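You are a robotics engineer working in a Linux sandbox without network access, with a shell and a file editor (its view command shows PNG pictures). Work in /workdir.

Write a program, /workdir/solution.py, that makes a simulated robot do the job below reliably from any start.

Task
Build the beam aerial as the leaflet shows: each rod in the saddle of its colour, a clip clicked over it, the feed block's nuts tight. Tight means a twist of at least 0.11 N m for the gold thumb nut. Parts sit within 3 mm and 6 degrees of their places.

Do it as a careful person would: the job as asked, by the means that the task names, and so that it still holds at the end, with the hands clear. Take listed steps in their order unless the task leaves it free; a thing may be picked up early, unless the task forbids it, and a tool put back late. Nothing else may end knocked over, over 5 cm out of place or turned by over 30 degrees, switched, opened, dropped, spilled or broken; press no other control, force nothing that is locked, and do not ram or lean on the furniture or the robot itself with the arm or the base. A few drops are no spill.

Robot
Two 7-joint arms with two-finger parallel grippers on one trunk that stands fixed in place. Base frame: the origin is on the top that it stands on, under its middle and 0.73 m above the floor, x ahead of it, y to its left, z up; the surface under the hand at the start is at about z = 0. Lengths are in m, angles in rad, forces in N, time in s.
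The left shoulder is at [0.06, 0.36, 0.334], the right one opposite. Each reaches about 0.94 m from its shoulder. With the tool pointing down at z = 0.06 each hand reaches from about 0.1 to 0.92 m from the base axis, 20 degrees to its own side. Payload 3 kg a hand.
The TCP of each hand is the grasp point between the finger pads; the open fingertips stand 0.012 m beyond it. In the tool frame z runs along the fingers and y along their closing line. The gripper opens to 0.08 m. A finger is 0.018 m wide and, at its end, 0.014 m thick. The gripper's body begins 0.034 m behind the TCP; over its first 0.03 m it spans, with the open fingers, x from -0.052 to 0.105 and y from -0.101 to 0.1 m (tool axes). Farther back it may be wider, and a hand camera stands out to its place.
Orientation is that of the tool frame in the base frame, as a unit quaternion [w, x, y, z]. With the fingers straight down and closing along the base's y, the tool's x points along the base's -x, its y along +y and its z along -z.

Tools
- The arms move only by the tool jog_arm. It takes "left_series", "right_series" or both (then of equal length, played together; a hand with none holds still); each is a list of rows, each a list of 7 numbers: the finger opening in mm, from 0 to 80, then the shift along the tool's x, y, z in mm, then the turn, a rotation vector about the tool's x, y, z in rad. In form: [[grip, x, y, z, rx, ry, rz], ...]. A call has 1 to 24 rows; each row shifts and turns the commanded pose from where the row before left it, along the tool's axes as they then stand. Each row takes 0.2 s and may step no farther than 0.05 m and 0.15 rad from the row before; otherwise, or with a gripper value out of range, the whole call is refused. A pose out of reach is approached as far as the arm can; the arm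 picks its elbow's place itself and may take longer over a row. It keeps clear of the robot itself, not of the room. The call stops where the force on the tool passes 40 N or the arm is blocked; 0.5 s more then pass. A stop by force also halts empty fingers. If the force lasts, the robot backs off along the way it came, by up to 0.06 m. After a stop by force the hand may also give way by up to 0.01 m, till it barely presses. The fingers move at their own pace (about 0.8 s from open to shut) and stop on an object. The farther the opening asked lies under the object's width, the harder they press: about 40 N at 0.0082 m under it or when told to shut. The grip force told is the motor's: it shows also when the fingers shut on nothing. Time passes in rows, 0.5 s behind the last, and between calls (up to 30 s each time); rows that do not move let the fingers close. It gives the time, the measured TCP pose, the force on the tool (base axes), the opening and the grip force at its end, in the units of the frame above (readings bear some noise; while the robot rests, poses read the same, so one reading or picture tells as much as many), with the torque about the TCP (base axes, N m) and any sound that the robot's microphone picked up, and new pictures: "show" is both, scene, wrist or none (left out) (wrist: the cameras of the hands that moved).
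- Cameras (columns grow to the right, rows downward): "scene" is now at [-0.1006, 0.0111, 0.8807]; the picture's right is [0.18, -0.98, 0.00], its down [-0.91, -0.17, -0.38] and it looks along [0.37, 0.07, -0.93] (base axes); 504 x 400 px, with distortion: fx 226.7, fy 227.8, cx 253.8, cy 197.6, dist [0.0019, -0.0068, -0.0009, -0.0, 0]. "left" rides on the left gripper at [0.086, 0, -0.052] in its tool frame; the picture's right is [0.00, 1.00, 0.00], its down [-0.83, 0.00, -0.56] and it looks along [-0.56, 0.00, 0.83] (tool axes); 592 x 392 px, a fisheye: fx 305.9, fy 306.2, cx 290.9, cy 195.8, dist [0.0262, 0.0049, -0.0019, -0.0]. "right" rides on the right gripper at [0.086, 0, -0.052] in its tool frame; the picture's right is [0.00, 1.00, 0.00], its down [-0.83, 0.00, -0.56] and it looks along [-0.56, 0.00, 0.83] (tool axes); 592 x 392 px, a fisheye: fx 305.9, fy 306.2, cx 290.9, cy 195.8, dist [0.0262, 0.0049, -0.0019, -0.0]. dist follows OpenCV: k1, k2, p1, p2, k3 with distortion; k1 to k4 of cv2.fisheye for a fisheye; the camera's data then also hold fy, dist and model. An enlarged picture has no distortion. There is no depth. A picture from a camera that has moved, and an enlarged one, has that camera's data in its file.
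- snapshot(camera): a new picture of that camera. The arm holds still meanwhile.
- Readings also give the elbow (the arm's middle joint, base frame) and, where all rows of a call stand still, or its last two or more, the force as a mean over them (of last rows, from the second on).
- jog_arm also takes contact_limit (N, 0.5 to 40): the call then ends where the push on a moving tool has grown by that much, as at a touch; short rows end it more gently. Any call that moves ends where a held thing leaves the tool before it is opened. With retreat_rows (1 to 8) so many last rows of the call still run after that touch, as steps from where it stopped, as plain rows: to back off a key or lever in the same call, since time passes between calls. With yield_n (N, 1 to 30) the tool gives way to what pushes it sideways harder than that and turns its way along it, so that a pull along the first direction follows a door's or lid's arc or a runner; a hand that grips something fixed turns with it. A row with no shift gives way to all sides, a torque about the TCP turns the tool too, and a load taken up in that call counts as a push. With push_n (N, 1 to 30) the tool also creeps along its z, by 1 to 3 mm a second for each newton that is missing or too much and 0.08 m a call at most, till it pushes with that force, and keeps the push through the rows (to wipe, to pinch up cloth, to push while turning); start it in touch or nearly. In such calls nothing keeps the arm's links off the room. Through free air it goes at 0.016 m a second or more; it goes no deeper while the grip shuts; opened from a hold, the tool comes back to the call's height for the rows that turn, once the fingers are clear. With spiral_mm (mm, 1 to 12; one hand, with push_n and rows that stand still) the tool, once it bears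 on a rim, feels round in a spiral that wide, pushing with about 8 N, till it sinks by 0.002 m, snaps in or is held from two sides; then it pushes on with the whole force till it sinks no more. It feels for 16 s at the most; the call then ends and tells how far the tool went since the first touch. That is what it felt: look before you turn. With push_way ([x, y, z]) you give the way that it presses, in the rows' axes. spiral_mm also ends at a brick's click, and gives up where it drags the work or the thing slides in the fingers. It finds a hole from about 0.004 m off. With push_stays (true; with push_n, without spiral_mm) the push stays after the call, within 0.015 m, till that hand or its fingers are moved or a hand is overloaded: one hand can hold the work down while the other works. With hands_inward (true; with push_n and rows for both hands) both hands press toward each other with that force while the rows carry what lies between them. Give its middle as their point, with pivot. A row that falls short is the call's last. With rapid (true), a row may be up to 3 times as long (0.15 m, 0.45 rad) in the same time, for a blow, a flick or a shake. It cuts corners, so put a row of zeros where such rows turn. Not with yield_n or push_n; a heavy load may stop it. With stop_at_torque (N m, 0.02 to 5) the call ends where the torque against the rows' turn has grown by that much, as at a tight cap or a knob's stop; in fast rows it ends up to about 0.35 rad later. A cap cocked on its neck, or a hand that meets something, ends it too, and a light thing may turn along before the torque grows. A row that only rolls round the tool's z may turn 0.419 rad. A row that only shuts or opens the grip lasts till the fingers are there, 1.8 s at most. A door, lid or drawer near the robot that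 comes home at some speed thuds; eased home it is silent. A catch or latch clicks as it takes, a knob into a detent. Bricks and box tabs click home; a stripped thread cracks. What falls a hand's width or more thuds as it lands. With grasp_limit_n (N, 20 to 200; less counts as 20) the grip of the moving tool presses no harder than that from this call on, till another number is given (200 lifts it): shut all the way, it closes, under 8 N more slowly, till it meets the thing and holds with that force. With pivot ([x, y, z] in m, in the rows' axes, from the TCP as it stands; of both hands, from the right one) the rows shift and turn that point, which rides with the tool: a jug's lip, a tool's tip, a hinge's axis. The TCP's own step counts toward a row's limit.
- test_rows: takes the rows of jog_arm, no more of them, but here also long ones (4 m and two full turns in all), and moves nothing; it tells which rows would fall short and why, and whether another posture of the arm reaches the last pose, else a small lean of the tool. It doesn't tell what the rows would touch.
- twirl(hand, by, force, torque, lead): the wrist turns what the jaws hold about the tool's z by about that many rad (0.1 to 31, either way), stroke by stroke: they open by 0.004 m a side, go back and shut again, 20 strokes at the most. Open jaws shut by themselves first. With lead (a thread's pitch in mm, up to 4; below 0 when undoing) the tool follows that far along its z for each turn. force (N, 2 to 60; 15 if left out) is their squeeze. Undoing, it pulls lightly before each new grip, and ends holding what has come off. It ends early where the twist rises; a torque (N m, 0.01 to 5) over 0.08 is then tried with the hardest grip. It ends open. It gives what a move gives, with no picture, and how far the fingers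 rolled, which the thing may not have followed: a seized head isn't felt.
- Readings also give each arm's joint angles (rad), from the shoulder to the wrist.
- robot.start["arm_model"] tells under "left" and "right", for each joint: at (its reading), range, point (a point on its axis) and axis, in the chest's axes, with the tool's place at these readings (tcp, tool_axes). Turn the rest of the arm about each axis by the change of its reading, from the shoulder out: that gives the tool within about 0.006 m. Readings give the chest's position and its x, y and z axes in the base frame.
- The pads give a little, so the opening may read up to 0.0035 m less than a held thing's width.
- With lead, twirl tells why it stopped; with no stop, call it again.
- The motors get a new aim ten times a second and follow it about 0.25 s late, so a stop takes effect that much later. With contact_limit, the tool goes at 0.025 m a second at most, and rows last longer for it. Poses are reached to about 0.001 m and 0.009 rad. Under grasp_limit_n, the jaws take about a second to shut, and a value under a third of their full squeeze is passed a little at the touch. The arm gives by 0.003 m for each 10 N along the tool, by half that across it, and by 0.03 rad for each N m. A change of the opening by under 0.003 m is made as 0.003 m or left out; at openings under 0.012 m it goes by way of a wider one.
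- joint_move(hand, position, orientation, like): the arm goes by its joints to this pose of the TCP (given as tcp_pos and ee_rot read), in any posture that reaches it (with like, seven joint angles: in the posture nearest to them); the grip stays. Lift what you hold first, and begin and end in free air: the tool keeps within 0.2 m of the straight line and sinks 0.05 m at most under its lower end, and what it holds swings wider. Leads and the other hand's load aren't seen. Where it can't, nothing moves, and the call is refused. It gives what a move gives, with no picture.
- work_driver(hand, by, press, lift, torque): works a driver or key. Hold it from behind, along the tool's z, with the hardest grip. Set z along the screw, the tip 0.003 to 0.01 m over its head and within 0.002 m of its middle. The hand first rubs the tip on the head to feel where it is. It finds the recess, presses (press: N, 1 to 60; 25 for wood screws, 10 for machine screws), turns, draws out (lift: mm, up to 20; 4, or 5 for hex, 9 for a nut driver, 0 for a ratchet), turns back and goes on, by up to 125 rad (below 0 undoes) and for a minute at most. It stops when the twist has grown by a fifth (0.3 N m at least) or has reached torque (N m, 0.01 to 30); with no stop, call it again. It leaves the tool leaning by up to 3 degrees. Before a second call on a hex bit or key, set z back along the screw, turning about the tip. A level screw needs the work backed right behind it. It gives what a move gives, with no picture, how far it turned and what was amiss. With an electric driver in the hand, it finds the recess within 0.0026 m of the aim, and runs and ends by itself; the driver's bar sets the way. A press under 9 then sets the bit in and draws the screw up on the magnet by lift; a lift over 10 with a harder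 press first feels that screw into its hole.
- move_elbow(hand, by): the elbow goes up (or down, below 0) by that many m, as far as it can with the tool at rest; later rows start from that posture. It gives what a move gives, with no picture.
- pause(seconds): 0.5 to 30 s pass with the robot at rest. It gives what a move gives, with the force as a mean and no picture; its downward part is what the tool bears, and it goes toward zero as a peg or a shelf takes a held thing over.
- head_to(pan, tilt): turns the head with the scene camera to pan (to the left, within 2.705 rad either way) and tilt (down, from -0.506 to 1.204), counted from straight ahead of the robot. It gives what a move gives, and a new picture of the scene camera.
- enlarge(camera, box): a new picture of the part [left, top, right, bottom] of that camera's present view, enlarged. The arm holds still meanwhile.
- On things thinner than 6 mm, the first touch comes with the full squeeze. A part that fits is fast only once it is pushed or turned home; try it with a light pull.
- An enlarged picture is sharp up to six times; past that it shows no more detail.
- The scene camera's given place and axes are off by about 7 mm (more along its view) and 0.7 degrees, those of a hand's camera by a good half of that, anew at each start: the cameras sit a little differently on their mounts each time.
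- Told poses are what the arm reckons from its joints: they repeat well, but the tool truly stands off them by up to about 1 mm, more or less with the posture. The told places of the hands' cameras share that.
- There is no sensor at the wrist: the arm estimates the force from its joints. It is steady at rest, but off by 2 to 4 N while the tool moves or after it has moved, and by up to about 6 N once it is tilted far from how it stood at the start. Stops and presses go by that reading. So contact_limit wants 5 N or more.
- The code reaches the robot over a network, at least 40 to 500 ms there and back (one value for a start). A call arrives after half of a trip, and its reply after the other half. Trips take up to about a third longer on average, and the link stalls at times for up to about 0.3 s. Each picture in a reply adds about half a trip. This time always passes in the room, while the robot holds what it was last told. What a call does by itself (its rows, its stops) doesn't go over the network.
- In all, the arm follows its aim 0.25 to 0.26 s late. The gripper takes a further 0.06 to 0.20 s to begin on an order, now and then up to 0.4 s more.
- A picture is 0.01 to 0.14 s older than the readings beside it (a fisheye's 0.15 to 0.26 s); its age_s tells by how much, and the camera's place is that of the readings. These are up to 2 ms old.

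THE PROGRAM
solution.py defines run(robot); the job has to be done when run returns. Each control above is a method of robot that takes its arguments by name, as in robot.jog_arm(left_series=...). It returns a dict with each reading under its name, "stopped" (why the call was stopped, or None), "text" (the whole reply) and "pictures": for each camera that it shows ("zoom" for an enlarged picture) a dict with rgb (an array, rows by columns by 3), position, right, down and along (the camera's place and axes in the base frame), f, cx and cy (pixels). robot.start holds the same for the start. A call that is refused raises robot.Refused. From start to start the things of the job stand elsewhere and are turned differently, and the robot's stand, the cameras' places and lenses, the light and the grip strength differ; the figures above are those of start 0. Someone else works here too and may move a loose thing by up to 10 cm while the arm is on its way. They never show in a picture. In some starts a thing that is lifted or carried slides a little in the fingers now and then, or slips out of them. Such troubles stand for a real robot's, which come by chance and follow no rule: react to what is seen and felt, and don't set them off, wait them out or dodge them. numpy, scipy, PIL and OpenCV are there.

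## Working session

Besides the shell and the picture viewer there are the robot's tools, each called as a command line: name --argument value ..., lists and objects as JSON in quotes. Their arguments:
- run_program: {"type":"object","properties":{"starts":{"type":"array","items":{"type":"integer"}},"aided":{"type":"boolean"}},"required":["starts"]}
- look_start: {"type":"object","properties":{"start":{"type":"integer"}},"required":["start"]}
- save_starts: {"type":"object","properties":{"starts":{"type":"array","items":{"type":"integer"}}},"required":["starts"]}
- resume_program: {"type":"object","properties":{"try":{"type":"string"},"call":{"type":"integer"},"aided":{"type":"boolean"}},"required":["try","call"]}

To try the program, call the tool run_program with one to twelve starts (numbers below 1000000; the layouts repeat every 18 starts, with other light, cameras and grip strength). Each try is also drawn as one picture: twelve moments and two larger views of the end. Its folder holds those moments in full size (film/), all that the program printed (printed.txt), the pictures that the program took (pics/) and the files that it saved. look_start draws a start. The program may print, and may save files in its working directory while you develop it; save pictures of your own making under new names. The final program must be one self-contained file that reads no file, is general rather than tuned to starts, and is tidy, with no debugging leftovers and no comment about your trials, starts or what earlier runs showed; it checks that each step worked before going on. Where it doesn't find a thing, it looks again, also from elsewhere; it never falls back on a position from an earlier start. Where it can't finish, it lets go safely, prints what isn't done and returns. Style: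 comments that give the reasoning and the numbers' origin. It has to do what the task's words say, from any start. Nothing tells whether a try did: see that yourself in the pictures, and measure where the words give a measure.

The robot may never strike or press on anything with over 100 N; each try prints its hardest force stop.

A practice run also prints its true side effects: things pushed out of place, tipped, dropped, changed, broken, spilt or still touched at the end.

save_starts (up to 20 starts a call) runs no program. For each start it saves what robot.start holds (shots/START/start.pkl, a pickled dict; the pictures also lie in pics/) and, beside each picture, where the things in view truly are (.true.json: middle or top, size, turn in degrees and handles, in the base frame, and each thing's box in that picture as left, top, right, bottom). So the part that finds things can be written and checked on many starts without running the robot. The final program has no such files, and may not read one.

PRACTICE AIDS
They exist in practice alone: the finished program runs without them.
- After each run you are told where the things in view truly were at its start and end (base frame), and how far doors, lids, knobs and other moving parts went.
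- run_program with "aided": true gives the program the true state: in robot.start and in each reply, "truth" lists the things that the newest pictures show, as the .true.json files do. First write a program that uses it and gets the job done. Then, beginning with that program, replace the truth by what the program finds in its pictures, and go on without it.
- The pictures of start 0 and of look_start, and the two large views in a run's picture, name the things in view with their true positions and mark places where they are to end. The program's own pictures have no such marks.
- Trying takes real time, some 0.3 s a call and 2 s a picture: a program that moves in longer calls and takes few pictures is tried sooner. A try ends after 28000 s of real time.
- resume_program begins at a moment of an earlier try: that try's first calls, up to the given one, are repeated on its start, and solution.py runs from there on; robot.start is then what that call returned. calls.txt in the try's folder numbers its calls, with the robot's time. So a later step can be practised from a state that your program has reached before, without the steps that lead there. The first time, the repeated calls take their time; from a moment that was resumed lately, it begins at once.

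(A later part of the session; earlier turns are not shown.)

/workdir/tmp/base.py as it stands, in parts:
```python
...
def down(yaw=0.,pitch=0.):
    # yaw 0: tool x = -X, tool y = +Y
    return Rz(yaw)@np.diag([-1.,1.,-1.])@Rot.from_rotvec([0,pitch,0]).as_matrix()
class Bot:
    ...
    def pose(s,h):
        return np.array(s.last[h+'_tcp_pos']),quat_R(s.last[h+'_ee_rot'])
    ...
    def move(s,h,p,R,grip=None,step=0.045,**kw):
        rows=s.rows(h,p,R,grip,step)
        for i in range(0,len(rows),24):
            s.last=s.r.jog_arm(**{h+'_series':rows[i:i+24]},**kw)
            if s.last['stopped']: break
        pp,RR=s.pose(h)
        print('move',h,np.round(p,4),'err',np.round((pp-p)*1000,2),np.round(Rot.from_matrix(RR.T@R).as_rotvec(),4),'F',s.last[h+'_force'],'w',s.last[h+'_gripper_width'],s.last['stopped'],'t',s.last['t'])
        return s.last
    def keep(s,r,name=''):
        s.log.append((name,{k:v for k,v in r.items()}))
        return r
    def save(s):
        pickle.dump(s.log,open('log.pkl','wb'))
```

View /workdir/tmp/a.png

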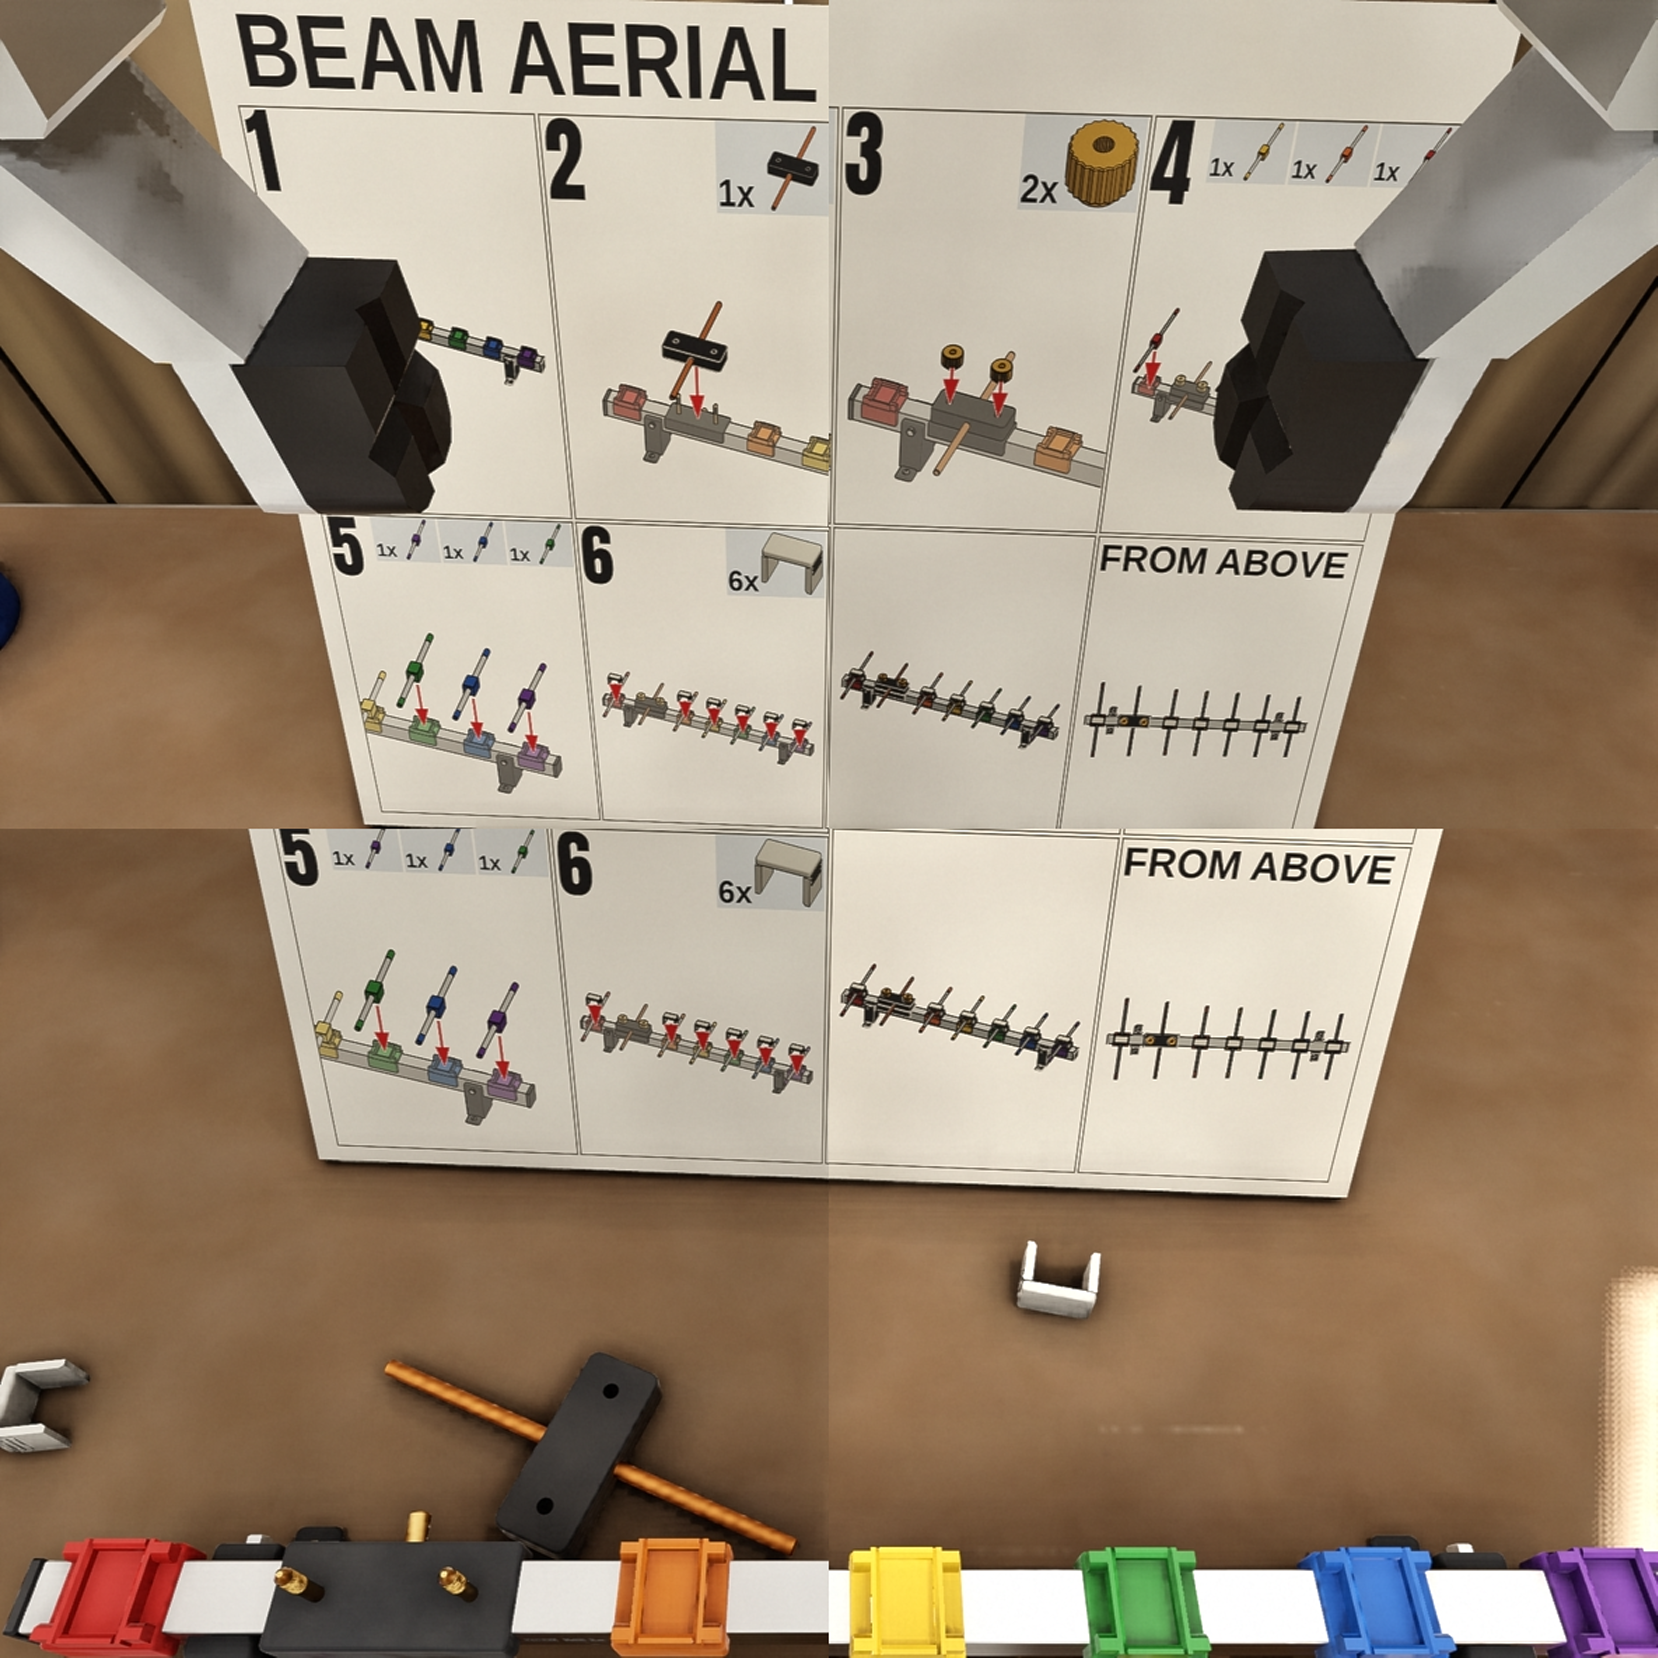

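View /workdir/tmp/b.png

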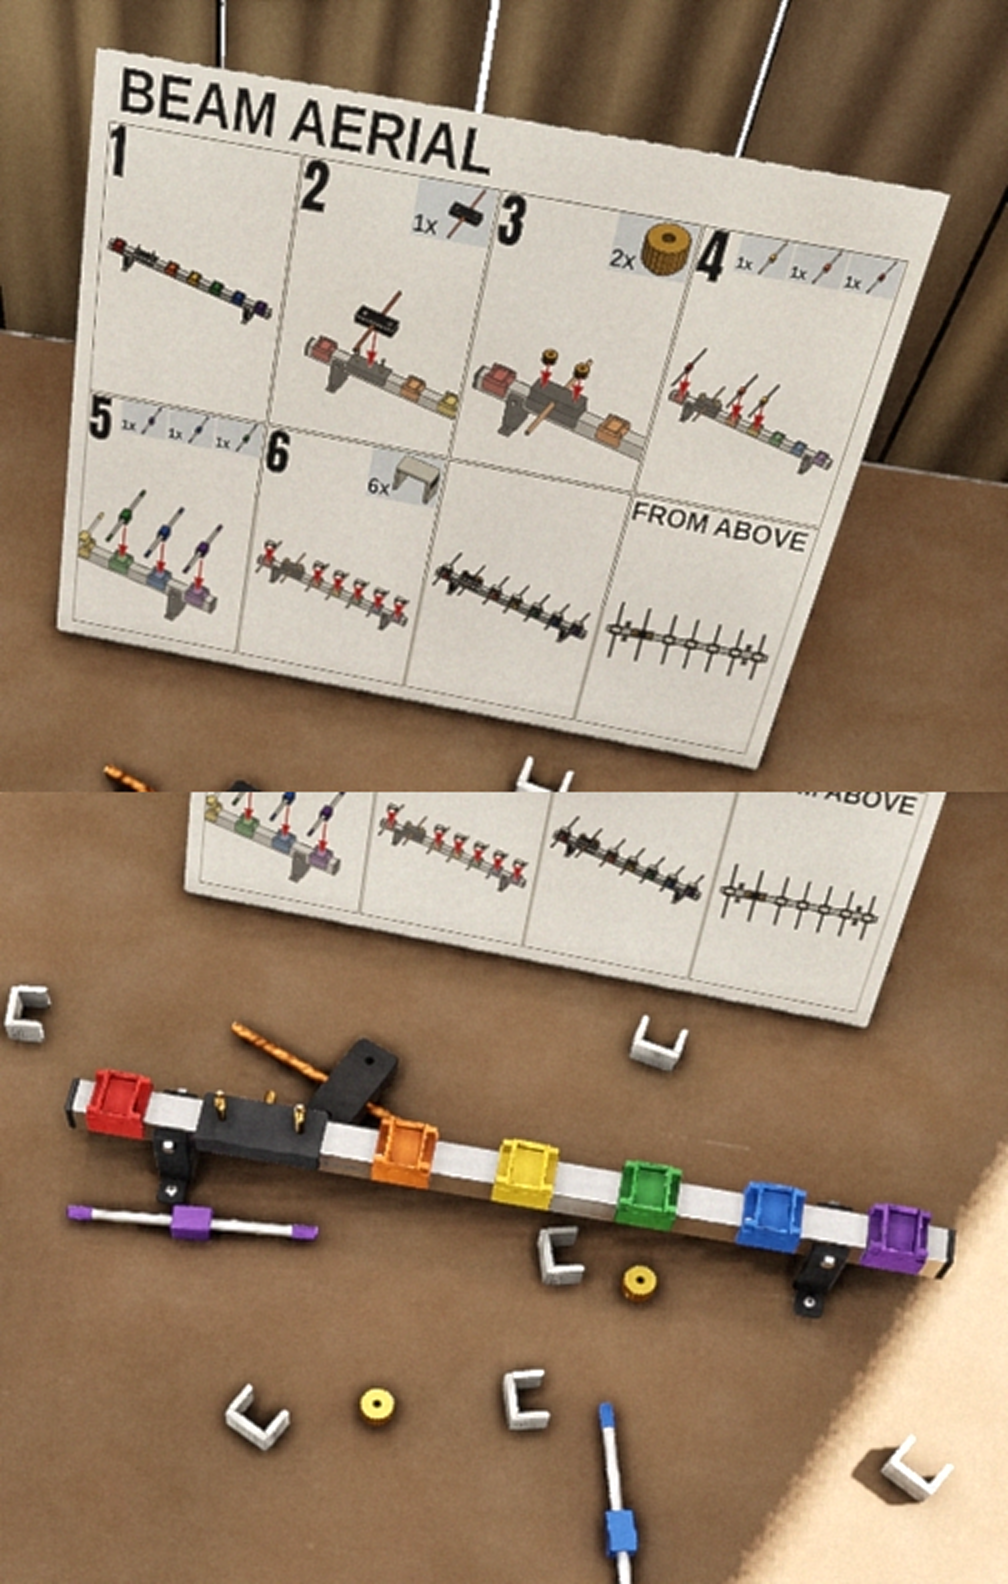

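View /workdir/runs/003_start0/pics/016_zoom.png

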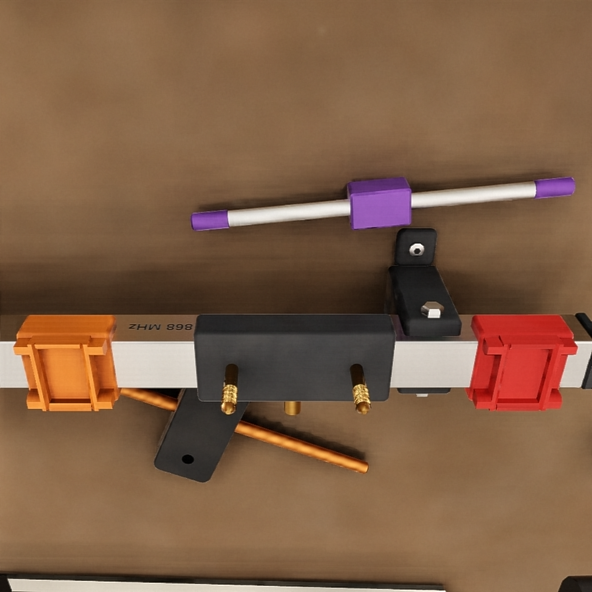

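```bash
cd /workdir; cat >> tmp/base.py <<'E'
CAM_T=np.array([0.086,0,-0.052]); CAM_R=np.array([[0,1,0],[-0.8268,0,-0.5625],[-0.5625,0,0.8268]]).T
def view_pose(target,dist,yaw,tilt):
    """tool pose whose camera looks at target from dist; tilt = lean of the view from straight down"""
    R=down(yaw,0)@Rot.from_rotvec([0,0.5974-tilt,0]).as_matrix()
    along=R@CAM_R[:,2]
    return np.asarray(target)-along*dist-R@CAM_T,R
def project(pic,P):
    d=np.atleast_2d(P)-pic['position']
    x,y,z=d@pic['right'],d@pic['down'],d@pic['along']
    if pic.get('model')=='fisheye':
        r=np.hypot(x,y); th=np.arctan2(r,z); k=pic['dist']
        s=th*(1+k[0]*th**2+k[1]*th**4+k[2]*th**6+k[3]*th**8)/np.maximum(r,1e-12)
        return np.c_[pic['cx']+pic['f']*x*s,pic['cy']+pic['fy']*y*s]
    return np.c_[pic['cx']+pic['f']*x/z,pic['cy']+pic.get('fy',pic['f'])*y/z]
def zoom_at(b,h,P,half,name=''):
    p,R=b.pose(h); C=R@CAM_R
    pic=dict(b.r.start['pictures'][h]); pic.update(position=p+R@CAM_T,right=C[:,0],down=C[:,1],along=C[:,2])
    u,v=project(pic,P)[0]
    box=[int(max(0,u-half)),int(max(0,v-half)),int(min(592,u+half)),int(min(392,v+half))]
    r=b.r.enlarge(camera=h,box=box); r['pose']=b.pose(h); r['hand']=h; r['box']=box; b.keep(r,name); return r
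E
cat tmp/base.py > solution.py; cat >> solution.py <<'E'
def run(robot):
    b=Bot(robot); h='right'
    b.move(h,[0.35,0.0,0.30],down())
    Y=np.array([0.385,0.005,0.07])
    for yaw,tilt in ((0,0.0),(0,0.6),(0,1.0),(1.57,0.6),(1.57,0.85),(-1.2,0.6)):
        p,R=view_pose(Y,0.16,yaw,tilt)
        if p[2]<0.10 and abs(yaw)>0.1: p=p+[0,0,0.10-p[2]]
        b.move(h,p,R); zoom_at(b,h,Y,55,'saddle'); 
        if tilt in(0.6,): zoom_at(b,h,Y,190,'saddlewide')
    b.move(h,[0.30,0.05,0.2],down())
    S=np.array([0.39,0.14,0.07])
    for yaw,tilt in ((0,0.0),(0,0.6),(0,1.0)):
        p,R=view_pose(S,0.16,yaw,tilt); b.move(h,p,R); zoom_at(b,h,S,90,'seat')
    b.move(h,[0.30,0.05,0.2],down())
    C=np.array([0.266,-0.014,0.008])
    for yaw,tilt in ((0,0.0),(0,0.6)):
        p,R=view_pose(C,0.14,yaw,tilt); b.move(h,p,R); zoom_at(b,h,C,50,'clip')
        zoom_at(b,h,[0.246,0.064,0.007],45,'nut')
        zoom_at(b,h,[0.201,-0.074,0.007],70,'rod')
    b.move(h,[0.30,0.0,0.3],down())
    # hand seen from above by the scene camera
    R=np.array([[0.93,0,0.36],[0,0,0],[0,1,0]]); z=np.array([0,1.,0]); y=np.array([0.6,0,-0.8]); x=np.cross(y,z); R=np.c_[x,y,z]
    if x[0]>0: R=np.c_[-x,-y,z]
    b.move(h,[0.30,0.05,0.35],R)
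    u,v=project(robot.start['pictures']['scene'],b.pose(h)[0]-0.06*z)[0]
    r=robot.enlarge(camera='scene',box=[int(u-55),int(v-44),int(u+55),int(v+44)]); r['pose']=b.pose(h); b.keep(r,'hand')
    b.save()
E
```

```text
(no output)
```

run_program --starts '[0]'

```text
start 0: the program ran to its end; ended at 40 s after 35 calls; force stops 0; side effects: none; picture: runs/004_start0/film.png
truly, at the start (base frame, m): red aerial rod middle [0.312, 0.351, 0.007], turned 81.0 degrees; orange aerial rod middle [0.364, -0.305, 0.007], turned -81.0 degrees; yellow aerial rod middle [0.112, -0.225, 0.007], turned 120.0 degrees; green aerial rod middle [0.412, 0.516, 0.007], turned -46.0 degrees; blue aerial rod middle [0.201, -0.074, 0.007], turned 104.0 degrees; purple aerial rod middle [0.336, 0.187, 0.007], turned -174.0 degrees; black feed block middle [0.436, 0.117, 0.007], turned -23.0 degrees; white saddle clip middle [0.452, 0.314, 0.008], turned -174.0 degrees; white saddle clip middle [0.355, -0.019, 0.008], turned -165.0 degrees; white saddle clip middle [0.227, 0.127, 0.008], turned -116.0 degrees; white saddle clip middle [0.504, -0.056, 0.008], turned -102.0 degrees; white saddle clip middle [0.267, -0.224, 0.008], turned -121.0 degrees; white saddle clip middle [0.266, -0.014, 0.008], turned -164.0 degrees; gold thumb nut middle [0.347, -0.065, 0.007], turned 148.0 degrees; gold thumb nut middle [0.246, 0.064, 0.007], turned 4.0 degrees; aerial leaflet middle [0.648, 0.03, 0.133], turned -92.0 degrees
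truly, at the end (base frame, m): red aerial rod middle [0.312, 0.351, 0.007], turned 81.0 degrees; yellow aerial rod middle [0.112, -0.225, 0.007], turned 120.0 degrees; green aerial rod middle [0.412, 0.516, 0.007], turned -46.0 degrees; blue aerial rod middle [0.201, -0.074, 0.007], turned 104.0 degrees; purple aerial rod middle [0.336, 0.187, 0.007], turned -174.0 degrees; black feed block middle [0.436, 0.117, 0.007], turned -23.0 degrees; white saddle clip middle [0.452, 0.314, 0.008], turned -174.0 degrees; white saddle clip middle [0.355, -0.019, 0.008], turned -165.0 degrees; white saddle clip middle [0.227, 0.127, 0.008], turned -116.0 degrees; white saddle clip middle [0.504, -0.056, 0.008], turned -102.0 degrees; white saddle clip middle [0.266, -0.014, 0.008], turned -164.0 degrees; gold thumb nut middle [0.347, -0.065, 0.007], turned 148.0 degrees; gold thumb nut middle [0.246, 0.064, 0.007], turned 4.0 degrees; masking tape middle [0.68, 0.52, 0.013], turned -90.0 degrees; aerial leaflet middle [0.648, 0.03, 0.133], turned -92.0 degrees
move right [0.35 0.   0.3 ] err [-0.2 -0.4  0.1] [0.002 0.002 0.   ] F [0.7, 0.5, 1.8] w 0.0801 None t 1.8
move right [0.4269 0.005  0.1386] err [ 0.15  0.1  -0.53] [-0.0006 -0.0018  0.0019] F [-0.8, 1.2, -1.5] w 0.0801 None t 3.5
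move right [0.3808 0.005  0.1503] err [-0.19  0.1   0.12] [ 0.     -0.0006  0.    ] F [-1.7, 0.0, 0.0] w 0.0801 None t 5.6
move right [0.3499 0.005  0.1423] err [-0.16 -0.2   0.2 ] [-0.002   0.002   0.0004] F [-0.2, 1.3, 2.2] w 0.0801 None t 7.7
move right [0.385  0.0008 0.1503] err [ 0.2   0.41 -0.28] [0.0057 0.0031 0.0022] F [-0.9, 1.7, -0.6] w 0.0801 None t 11.2
move right [ 0.385  -0.0189  0.1467] err [-0.08 -1.26  0.46] [-0.0091  0.0026 -0.0052] F [1.1, -1.0, 1.2] w 0.0801 None t 13.0
move right [0.3835 0.0089 0.1503] err [-0.17  1.28 -0.68] [-0.0104  0.007   0.0018] F [0.1, 0.5, 0.6] w 0.0801 None t 18.2
move right [0.3  0.05 0.2 ] err [-0.3 -0.4  0. ] [0.006 0.008 0.006] F [-1.1, -1.4, -0.1] w 0.0801 None t 21.4
move right [0.4319 0.14   0.1386] err [-0.45 -1.1  -0.63] [-0.0032 -0.01   -0.0031] F [-1.2, 0.1, 0.2] w 0.0801 None t 23.1
move right [0.3858 0.14   0.1503] err [ 0.71 -0.4  -0.38] [ 0.006   0.0034 -0.006 ] F [-0.6, -1.5, 0.7] w 0.0801 None t 25.2
move right [0.3549 0.14   0.1423] err [-0.66  0.7  -0.1 ] [-0.0016  0.0063  0.0024] F [-0.3, -1.4, 3.1] w 0.0801 None t 27.1
move right [0.3  0.05 0.2 ] err [ 0.4  0.1 -0.4] [ 0.    -0.004  0.006] F [-0.2, 0.9, 0.0] w 0.0801 None t 28.8
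move right [ 0.3079 -0.014   0.0566] err [-0.55 -0.5   0.37] [ 0.0025 -0.0012 -0.0013] F [-0.9, 0.5, 1.5] w 0.0801 None t 30.5
move right [ 0.2731 -0.014   0.0718] err [1.22 0.   1.13] [-0.002  -0.0006 -0.006 ] F [-1.2, -0.9, 2.0] w 0.0801 None t 33.3
move right [0.3 0.  0.3] err [-0.5 -0.2 -0.8] [0.    0.004 0.002] F [-0.2, 1.1, -0.5] w 0.0801 None t 36.4
move right [0.3  0.05 0.35] err [-0.6  1.4 -0.2] [-0.0049  0.0013  0.0013] F [1.1, -1.1, -2.5] w 0.0801 None t 39.6
```

```bash
cd /workdir; cat > tmp/sheet.py <<'E'
import sys,cv2,numpy as np,glob,os
def sheet(ims,out,cols=3,size=None,labels=None):
    H=max(i.shape[0] for i in ims); W=max(i.shape[1] for i in ims)
    t=[]
    for k,i in enumerate(ims):
        c=np.zeros((H,W,3),np.uint8); c[:i.shape[0],:i.shape[1]]=i
        if size: c=cv2.resize(c,(size,int(size*H/W)),interpolation=cv2.INTER_AREA)
        if labels: cv2.putText(c,str(labels[k]),(3,16),0,0.55,(0,255,255),2)
        t.append(c)
    while len(t)%cols: t.append(np.zeros_like(t[0]))
    cv2.imwrite(out,np.vstack([np.hstack(t[i:i+cols]) for i in range(0,len(t),cols)]))
if __name__=='__main__':
    run=glob.glob(f'/workdir/runs/{sys.argv[1]}_*')[0]; fs=sorted(glob.glob(run+'/pics/*.png'))
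    a,b,cols=int(sys.argv[2]),int(sys.argv[3]),int(sys.argv[4]); size=int(sys.argv[5]) if len(sys.argv)>5 else None
    fs=fs[a:b]; print([os.path.basename(f) for f in fs])
    sheet([cv2.imread(f) for f in fs],'/workdir/tmp/a.png',cols,size,[os.path.basename(f)[:-4] for f in fs])
E
python3 tmp/sheet.py 004 3 12 3
```

```text
['003_zoom.png', '006_zoom.png', '007_zoom.png', '009_zoom.png', '012_zoom.png', '013_zoom.png', '015_zoom.png', '018_zoom.png', '019_zoom.png']
```

View /workdir/tmp/a.png

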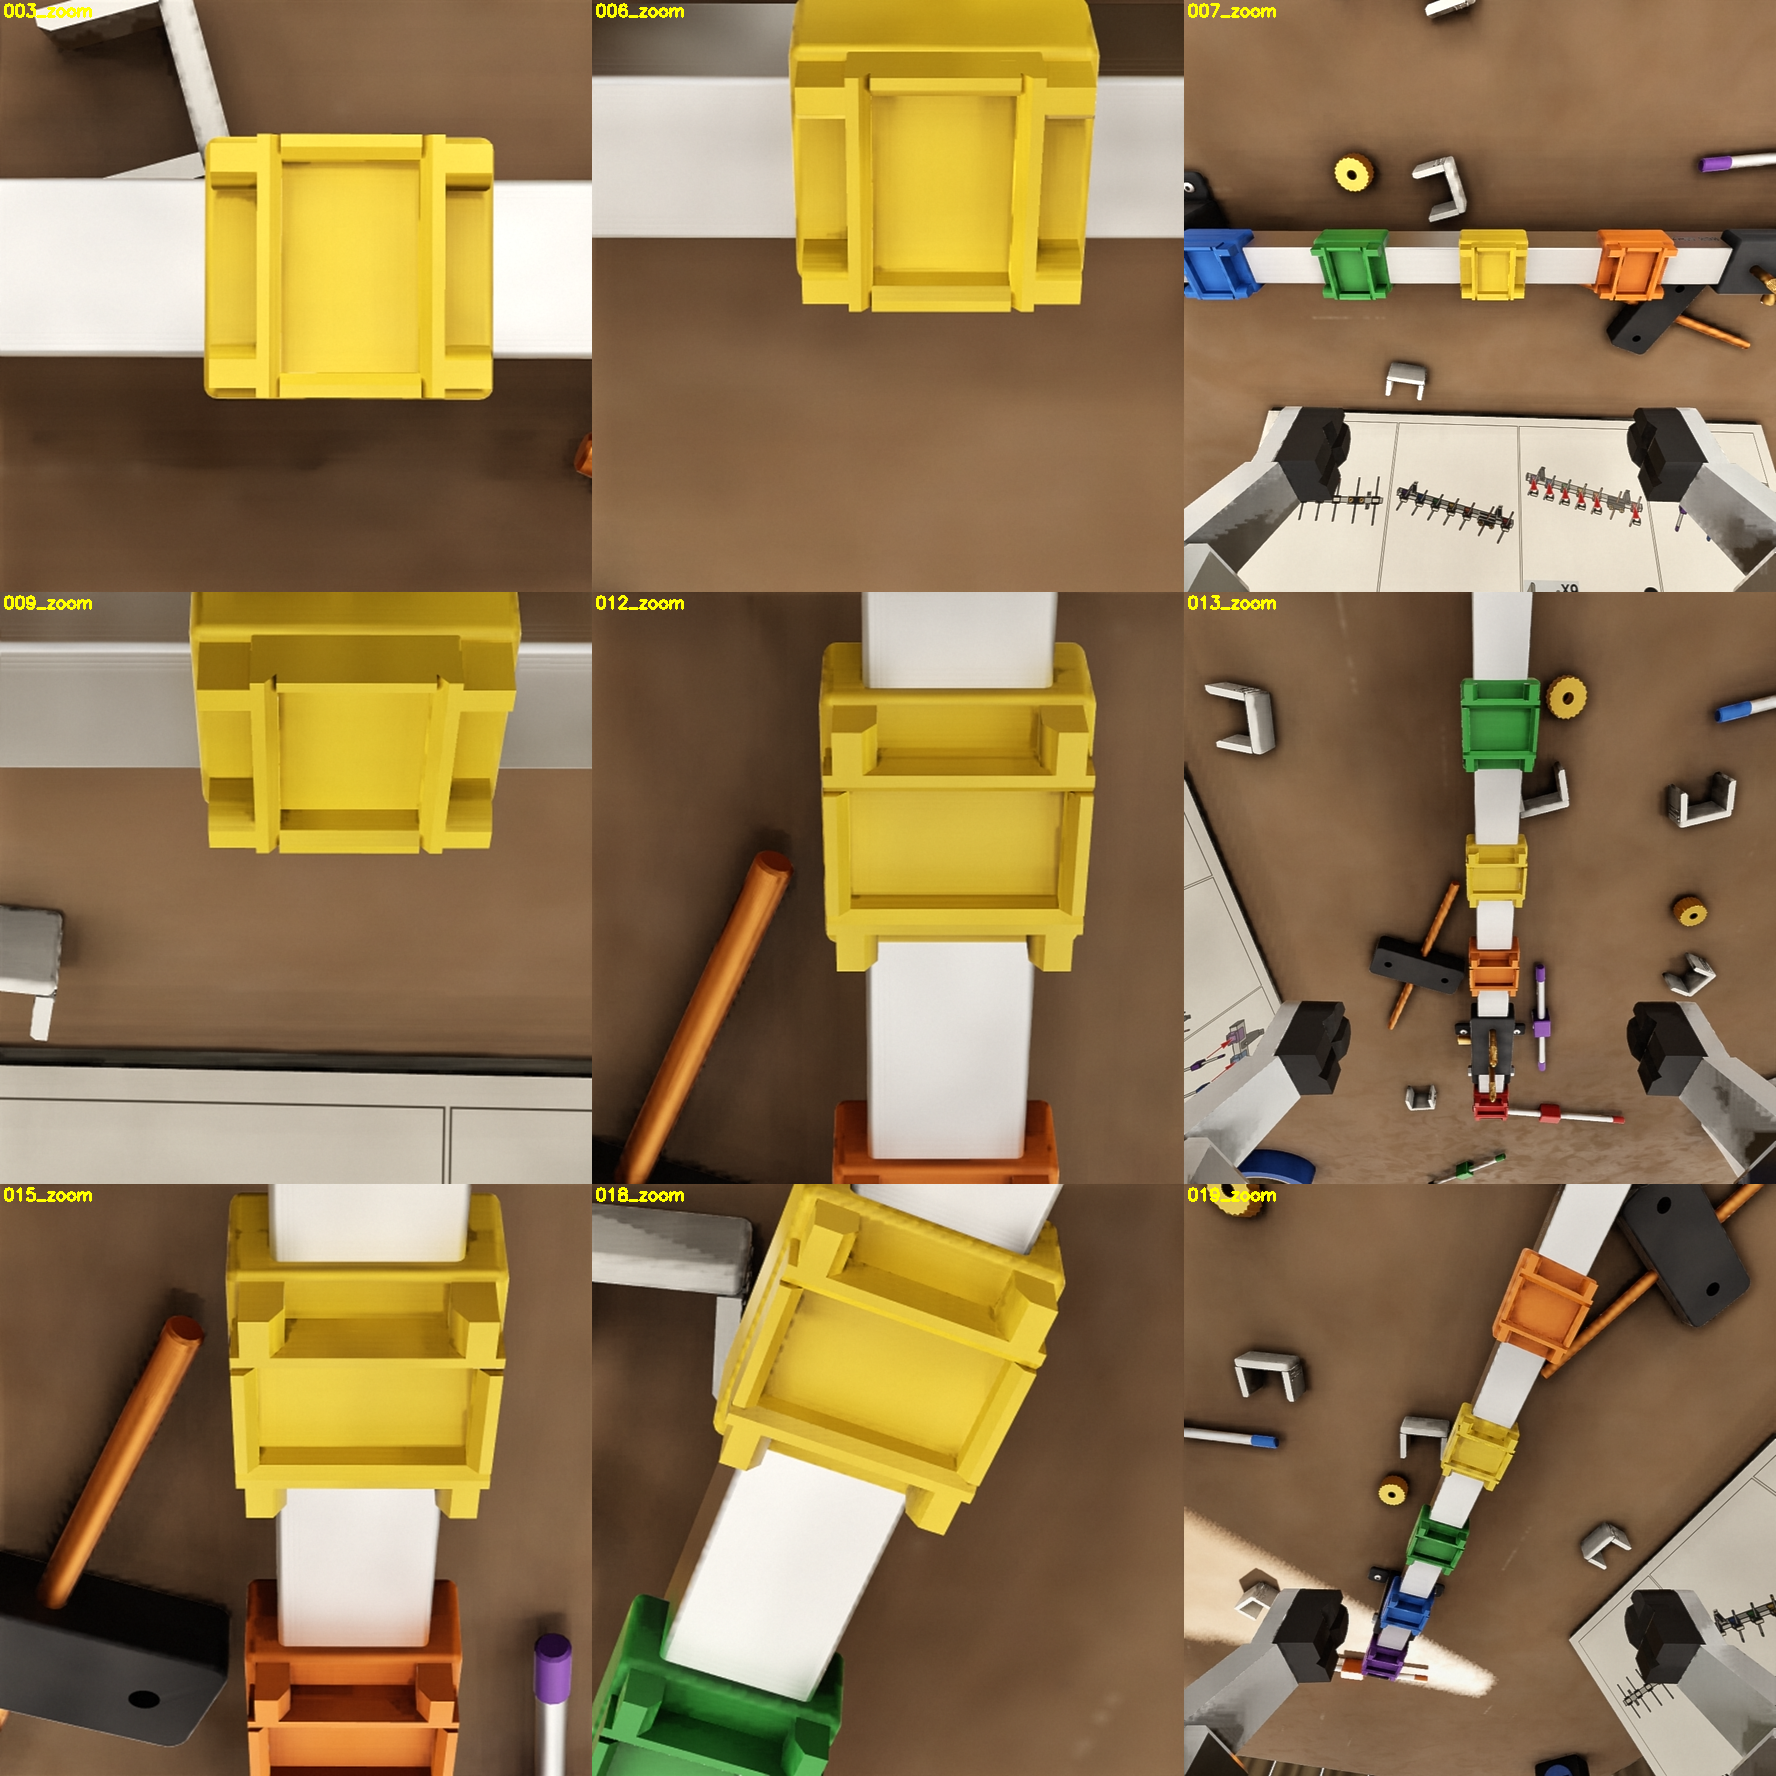

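```bash
cd /workdir; python3 tmp/sheet.py 004 12 24 4 480
```

```text
['022_zoom.png', '025_zoom.png', '027_zoom.png', '031_zoom.png', '032_zoom.png', '033_zoom.png', '035_zoom.png', '036_zoom.png', '038_zoom.png', '042_zoom.png']
```

View /workdir/tmp/a.png

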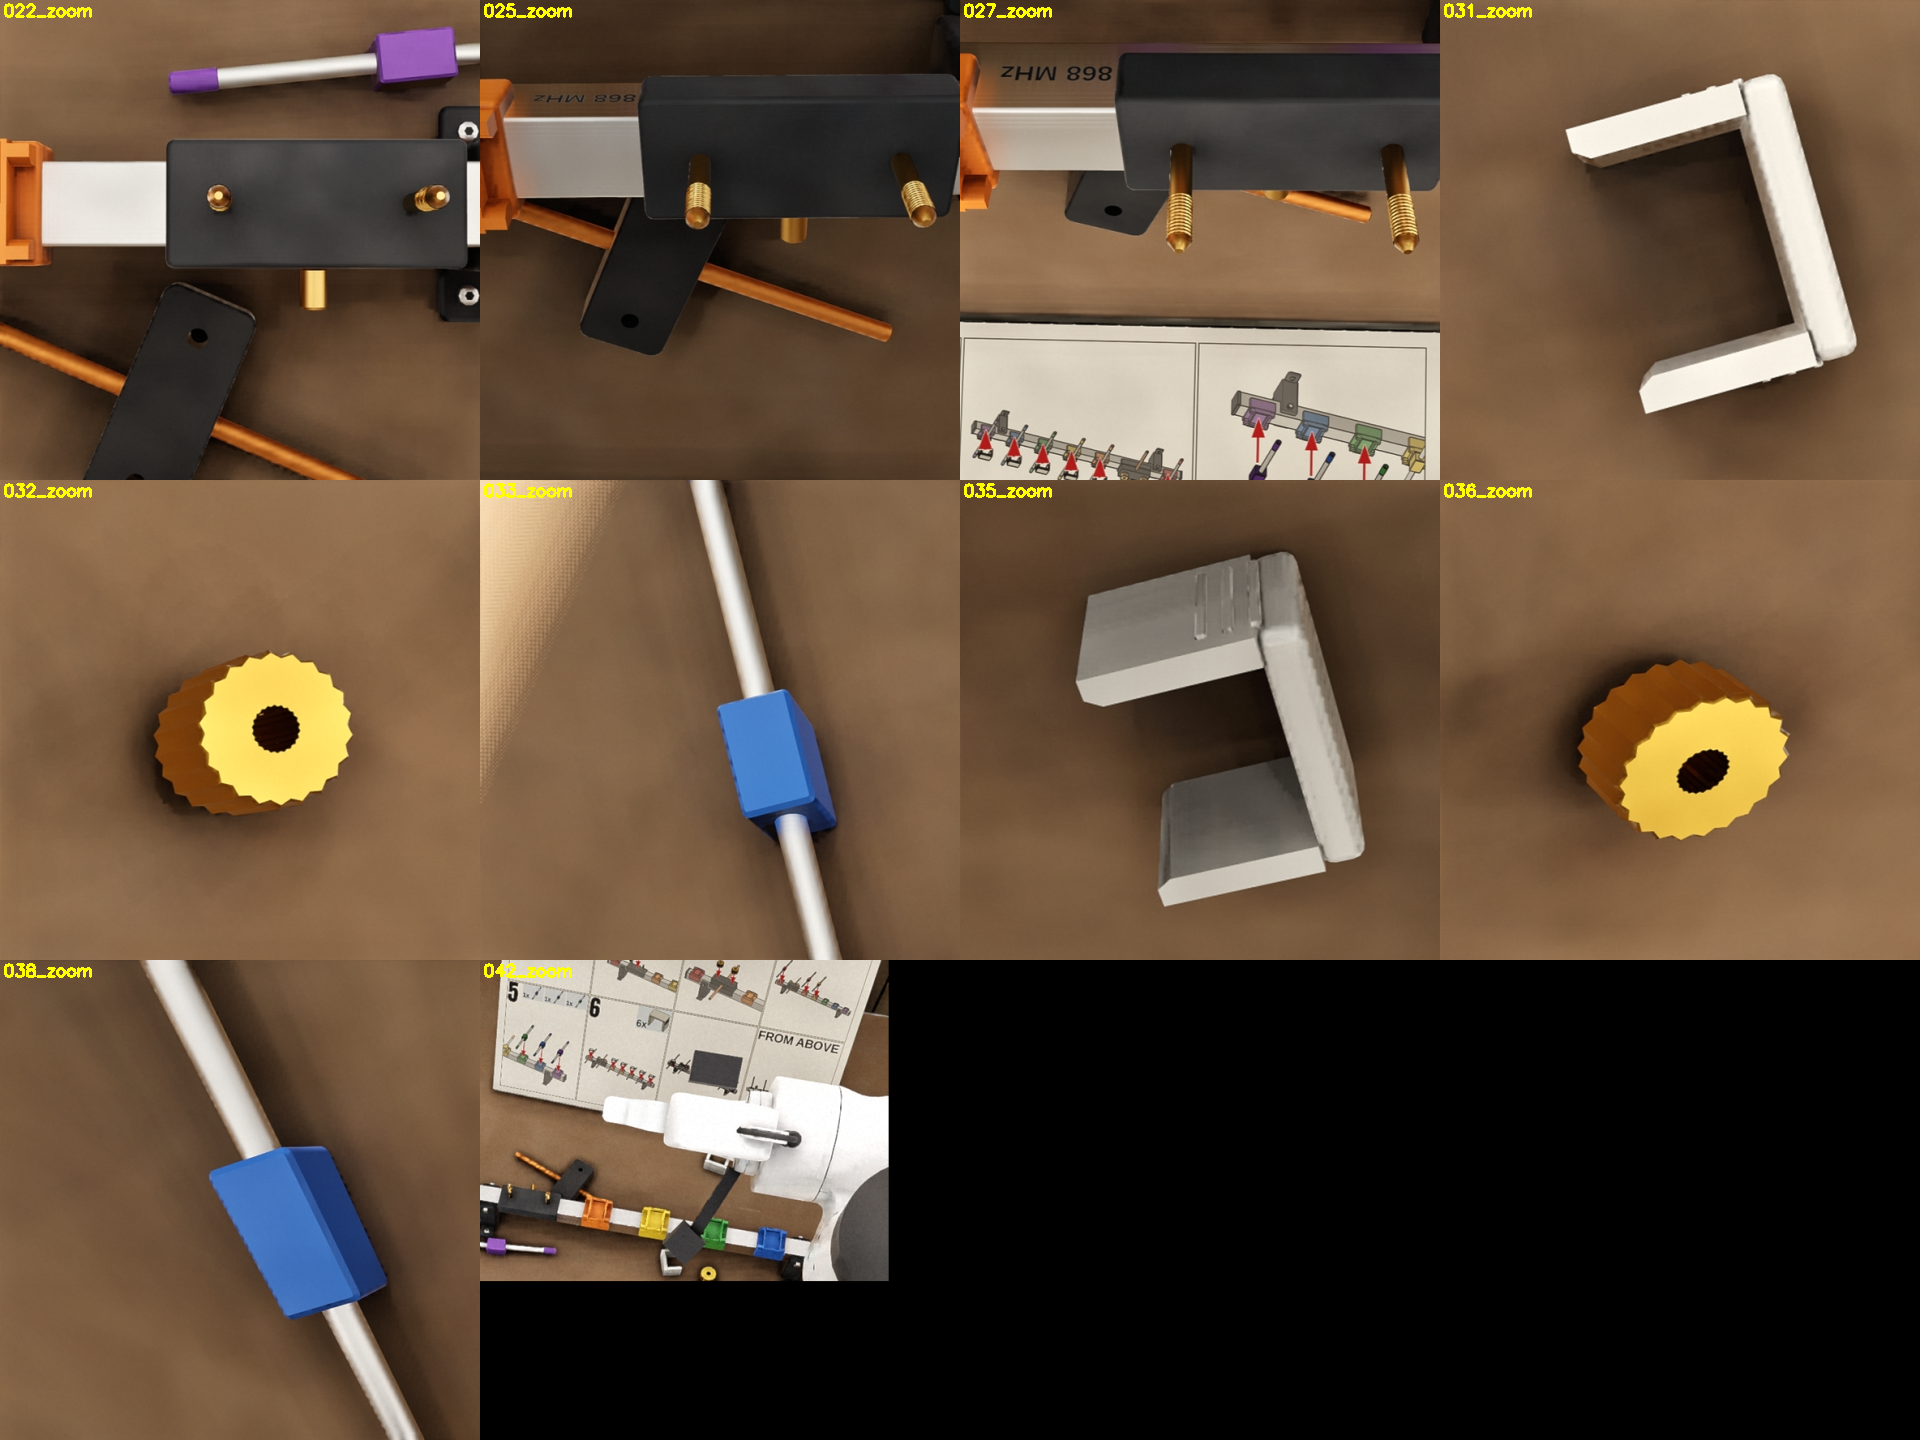

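```bash
cd /workdir; python3 -c "
import cv2,numpy as np,pickle,sys
sys.path.insert(0,'tmp'); from base import *
L=pickle.load(open('runs/004_start0/log.pkl','rb'))
n,r=L[-1]; pic=r['pictures']['zoom']; p,R=r['pose']
im=cv2.resize(pic['rgb'][...,::-1],None,fx=2.5,fy=2.5,interpolation=cv2.INTER_CUBIC)
for x in np.arange(-0.06,0.121,0.02):
  for z in np.arange(-0.14,0.021,0.02):
    u,v=project(pic,p+R@[x,0,z])[0]*2.5
    cv2.circle(im,(int(u),int(v)),3,(0,0,255) if abs(x)+abs(z)>1e-6 else (0,255,0),-1)
cv2.imwrite('tmp/a.png',im)
"
```

```text
(no output)
```

View /workdir/tmp/a.png

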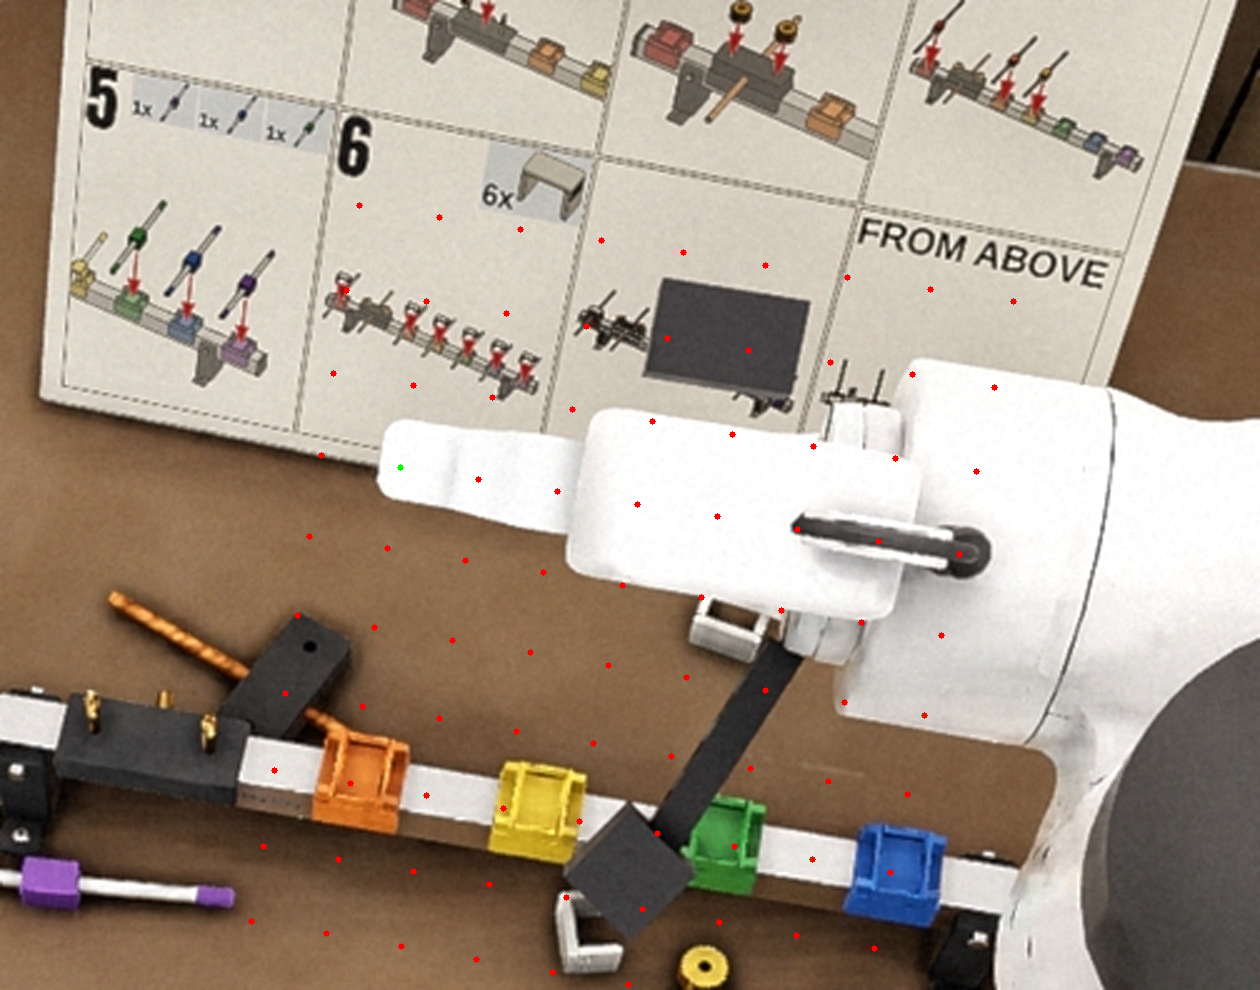

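```bash
cd /workdir; cat > tmp/tri.py <<'E'
import cv2,numpy as np,pickle,sys
sys.path.insert(0,'/workdir/tmp'); from base import *
np.set_printoptions(precision=4,suppress=True,linewidth=150)
L=pickle.load(open('runs/004_start0/log.pkl','rb'))
P=[r['pictures']['zoom'] for n,r in L]
for i,(n,r) in enumerate(L): print(i,n,P[i]['f'],P[i]['cx'],P[i]['cy'],P[i]['position'],r.get('box'))
def ray(p,u,v):
    d=p['right']*(u-p['cx'])/p['f']+p['down']*(v-p['cy'])/p['f']+p['along']; return p['position'],d/np.linalg.norm(d)
def tri(obs):
    A=0;b=0
    for i,u,v in obs:
        o,d=ray(P[i],u,v); M=np.eye(3)-np.outer(d,d); A=A+M; b=b+M@o
    X=np.linalg.solve(A,b); return X,[np.round(project(P[i],X)[0]-[u,v],1) for i,u,v in obs]
def onz(i,u,v,z):
    o,d=ray(P[i],u,v); return o+d*(z-o[2])/d[2]
# outer top corners of the guide posts, far side
print(tri([(0,212,388),(1,803-592,304),(3,209,847-592)]))
print(tri([(0,487,389),(1,1081-592,304),(3,491,847-592)]))
print(tri([(0,211,141),(1,797-592,88),(3,197,689-592)]))
print(tri([(0,488,141),(1,1095-592,88),(3,515,689-592)]))
# stud tips
k=592/480
print(tri([(9,219*k,195*k),(10,(699-480)*k,220*k),(11,(1179-960)*k,250*k)]))
print(tri([(9,441*k,197*k),(10,(926-480)*k,219*k),(11,(1407-960)*k,250*k)]))
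print(tri([(10,(700-480)*k,160*k),(11,(1181-960)*k,150*k)]))
print(tri([(10,(901-480)*k,159*k),(11,(1394-960)*k,150*k)]))
E
python3 tmp/tri.py; python3 -c "import cv2,scipy,numpy;print(cv2.__version__,scipy.__version__,numpy.__version__)"; pip list 2>/dev/null | head -30
```

```text
0 saddle 1612.0 300.9 300.1 [0.3848 0.0035 0.2293] [235, 140, 345, 250]
1 saddle 1613.9 300.5 294.7 [0.2946 0.0042 0.2021] [235, 141, 345, 251]
2 saddlewide 360.3 297.7 295.3 [0.2947 0.0042 0.2021] [100, 6, 480, 386]
3 saddle 1613.9 295.4 300.1 [0.2503 0.0038 0.1564] [236, 140, 346, 250]
4 saddle 1612.0 300.9 300.1 [ 0.3855 -0.0865  0.2017] [235, 140, 345, 250]
5 saddlewide 359.9 297.7 297.4 [ 0.3853 -0.0865  0.2017] [100, 5, 480, 385]
6 saddle 1613.9 289.7 294.7 [ 0.3844 -0.1173  0.1758] [237, 141, 347, 251]
7 saddle 1613.9 295.4 289.3 [0.3523 0.0901 0.2007] [236, 142, 346, 252]
8 saddlewide 359.8 295.6 293.3 [0.3522 0.0901 0.2008] [101, 7, 481, 387]
9 seat 951.9 288.6 291.6 [0.3905 0.1378 0.2297] [203, 107, 383, 287]
10 seat 951.2 299.0 302.0 [0.3    0.1392 0.2013] [200, 104, 380, 284]
11 seat 951.9 302.6 298.6 [0.2549 0.1396 0.1557] [199, 105, 379, 285]
12 clip 1781.0 295.0 288.7 [ 0.2658 -0.0158  0.1487] [241, 147, 341, 247]
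13 nut 1480.5 -549.9 518.7 [ 0.2658 -0.0157  0.1488] [400, 112, 490, 202]
14 rod 891.7 727.3 757.1 [ 0.2658 -0.0157  0.1488] [104, 0, 244, 140]
15 clip 1778.6 295.4 318.4 [ 0.188  -0.0137  0.1244] [241, 142, 341, 242]
16 nut 1412.7 -587.8 524.0 [ 0.1881 -0.0138  0.1245] [412, 110, 502, 200]
17 rod 784.5 810.2 745.9 [ 0.1881 -0.0138  0.1245] [69, 0, 209, 126]
18 hand 1025.0 106.4 456.4 [-0.1006  0.0111  0.8807] None
(array([ 0.394 , -0.0056,  0.058 ]), [array([ 0.7, -0.3]), array([-1.2,  0.7]), array([ 0.7, -0.4])])
(array([0.394 , 0.0243, 0.0579]), [array([ 7.3, -0.6]), array([-3.2,  0.5]), array([-3.8, -0.6])])
(array([ 0.3678, -0.0056,  0.058 ]), [array([2.5, 0.3]), array([-3. , -0.5]), array([0.6, 0.3])])
(array([0.3677, 0.0241, 0.058 ]), [array([4.6, 0.1]), array([-2.4, -0.9]), array([-2.5,  0.4])])
(array([0.3806, 0.1345, 0.0769]), [array([ 0.9, -2.5]), array([-1.6,  5.2]), array([ 0.6, -3.5])])
(array([0.381 , 0.1784, 0.0765]), [array([ 0.2, -2.5]), array([-0.6,  5.3]), array([ 0.4, -3.5])])
(array([0.3787, 0.1345, 0.0546]), [array([-0.4, -0. ]), array([0.5, 0. ])])
(array([0.379 , 0.178 , 0.0541]), [array([ 1.4, -0.2]), array([-1.5, -0. ])])
4.12.0 1.16.1 2.3.5
```

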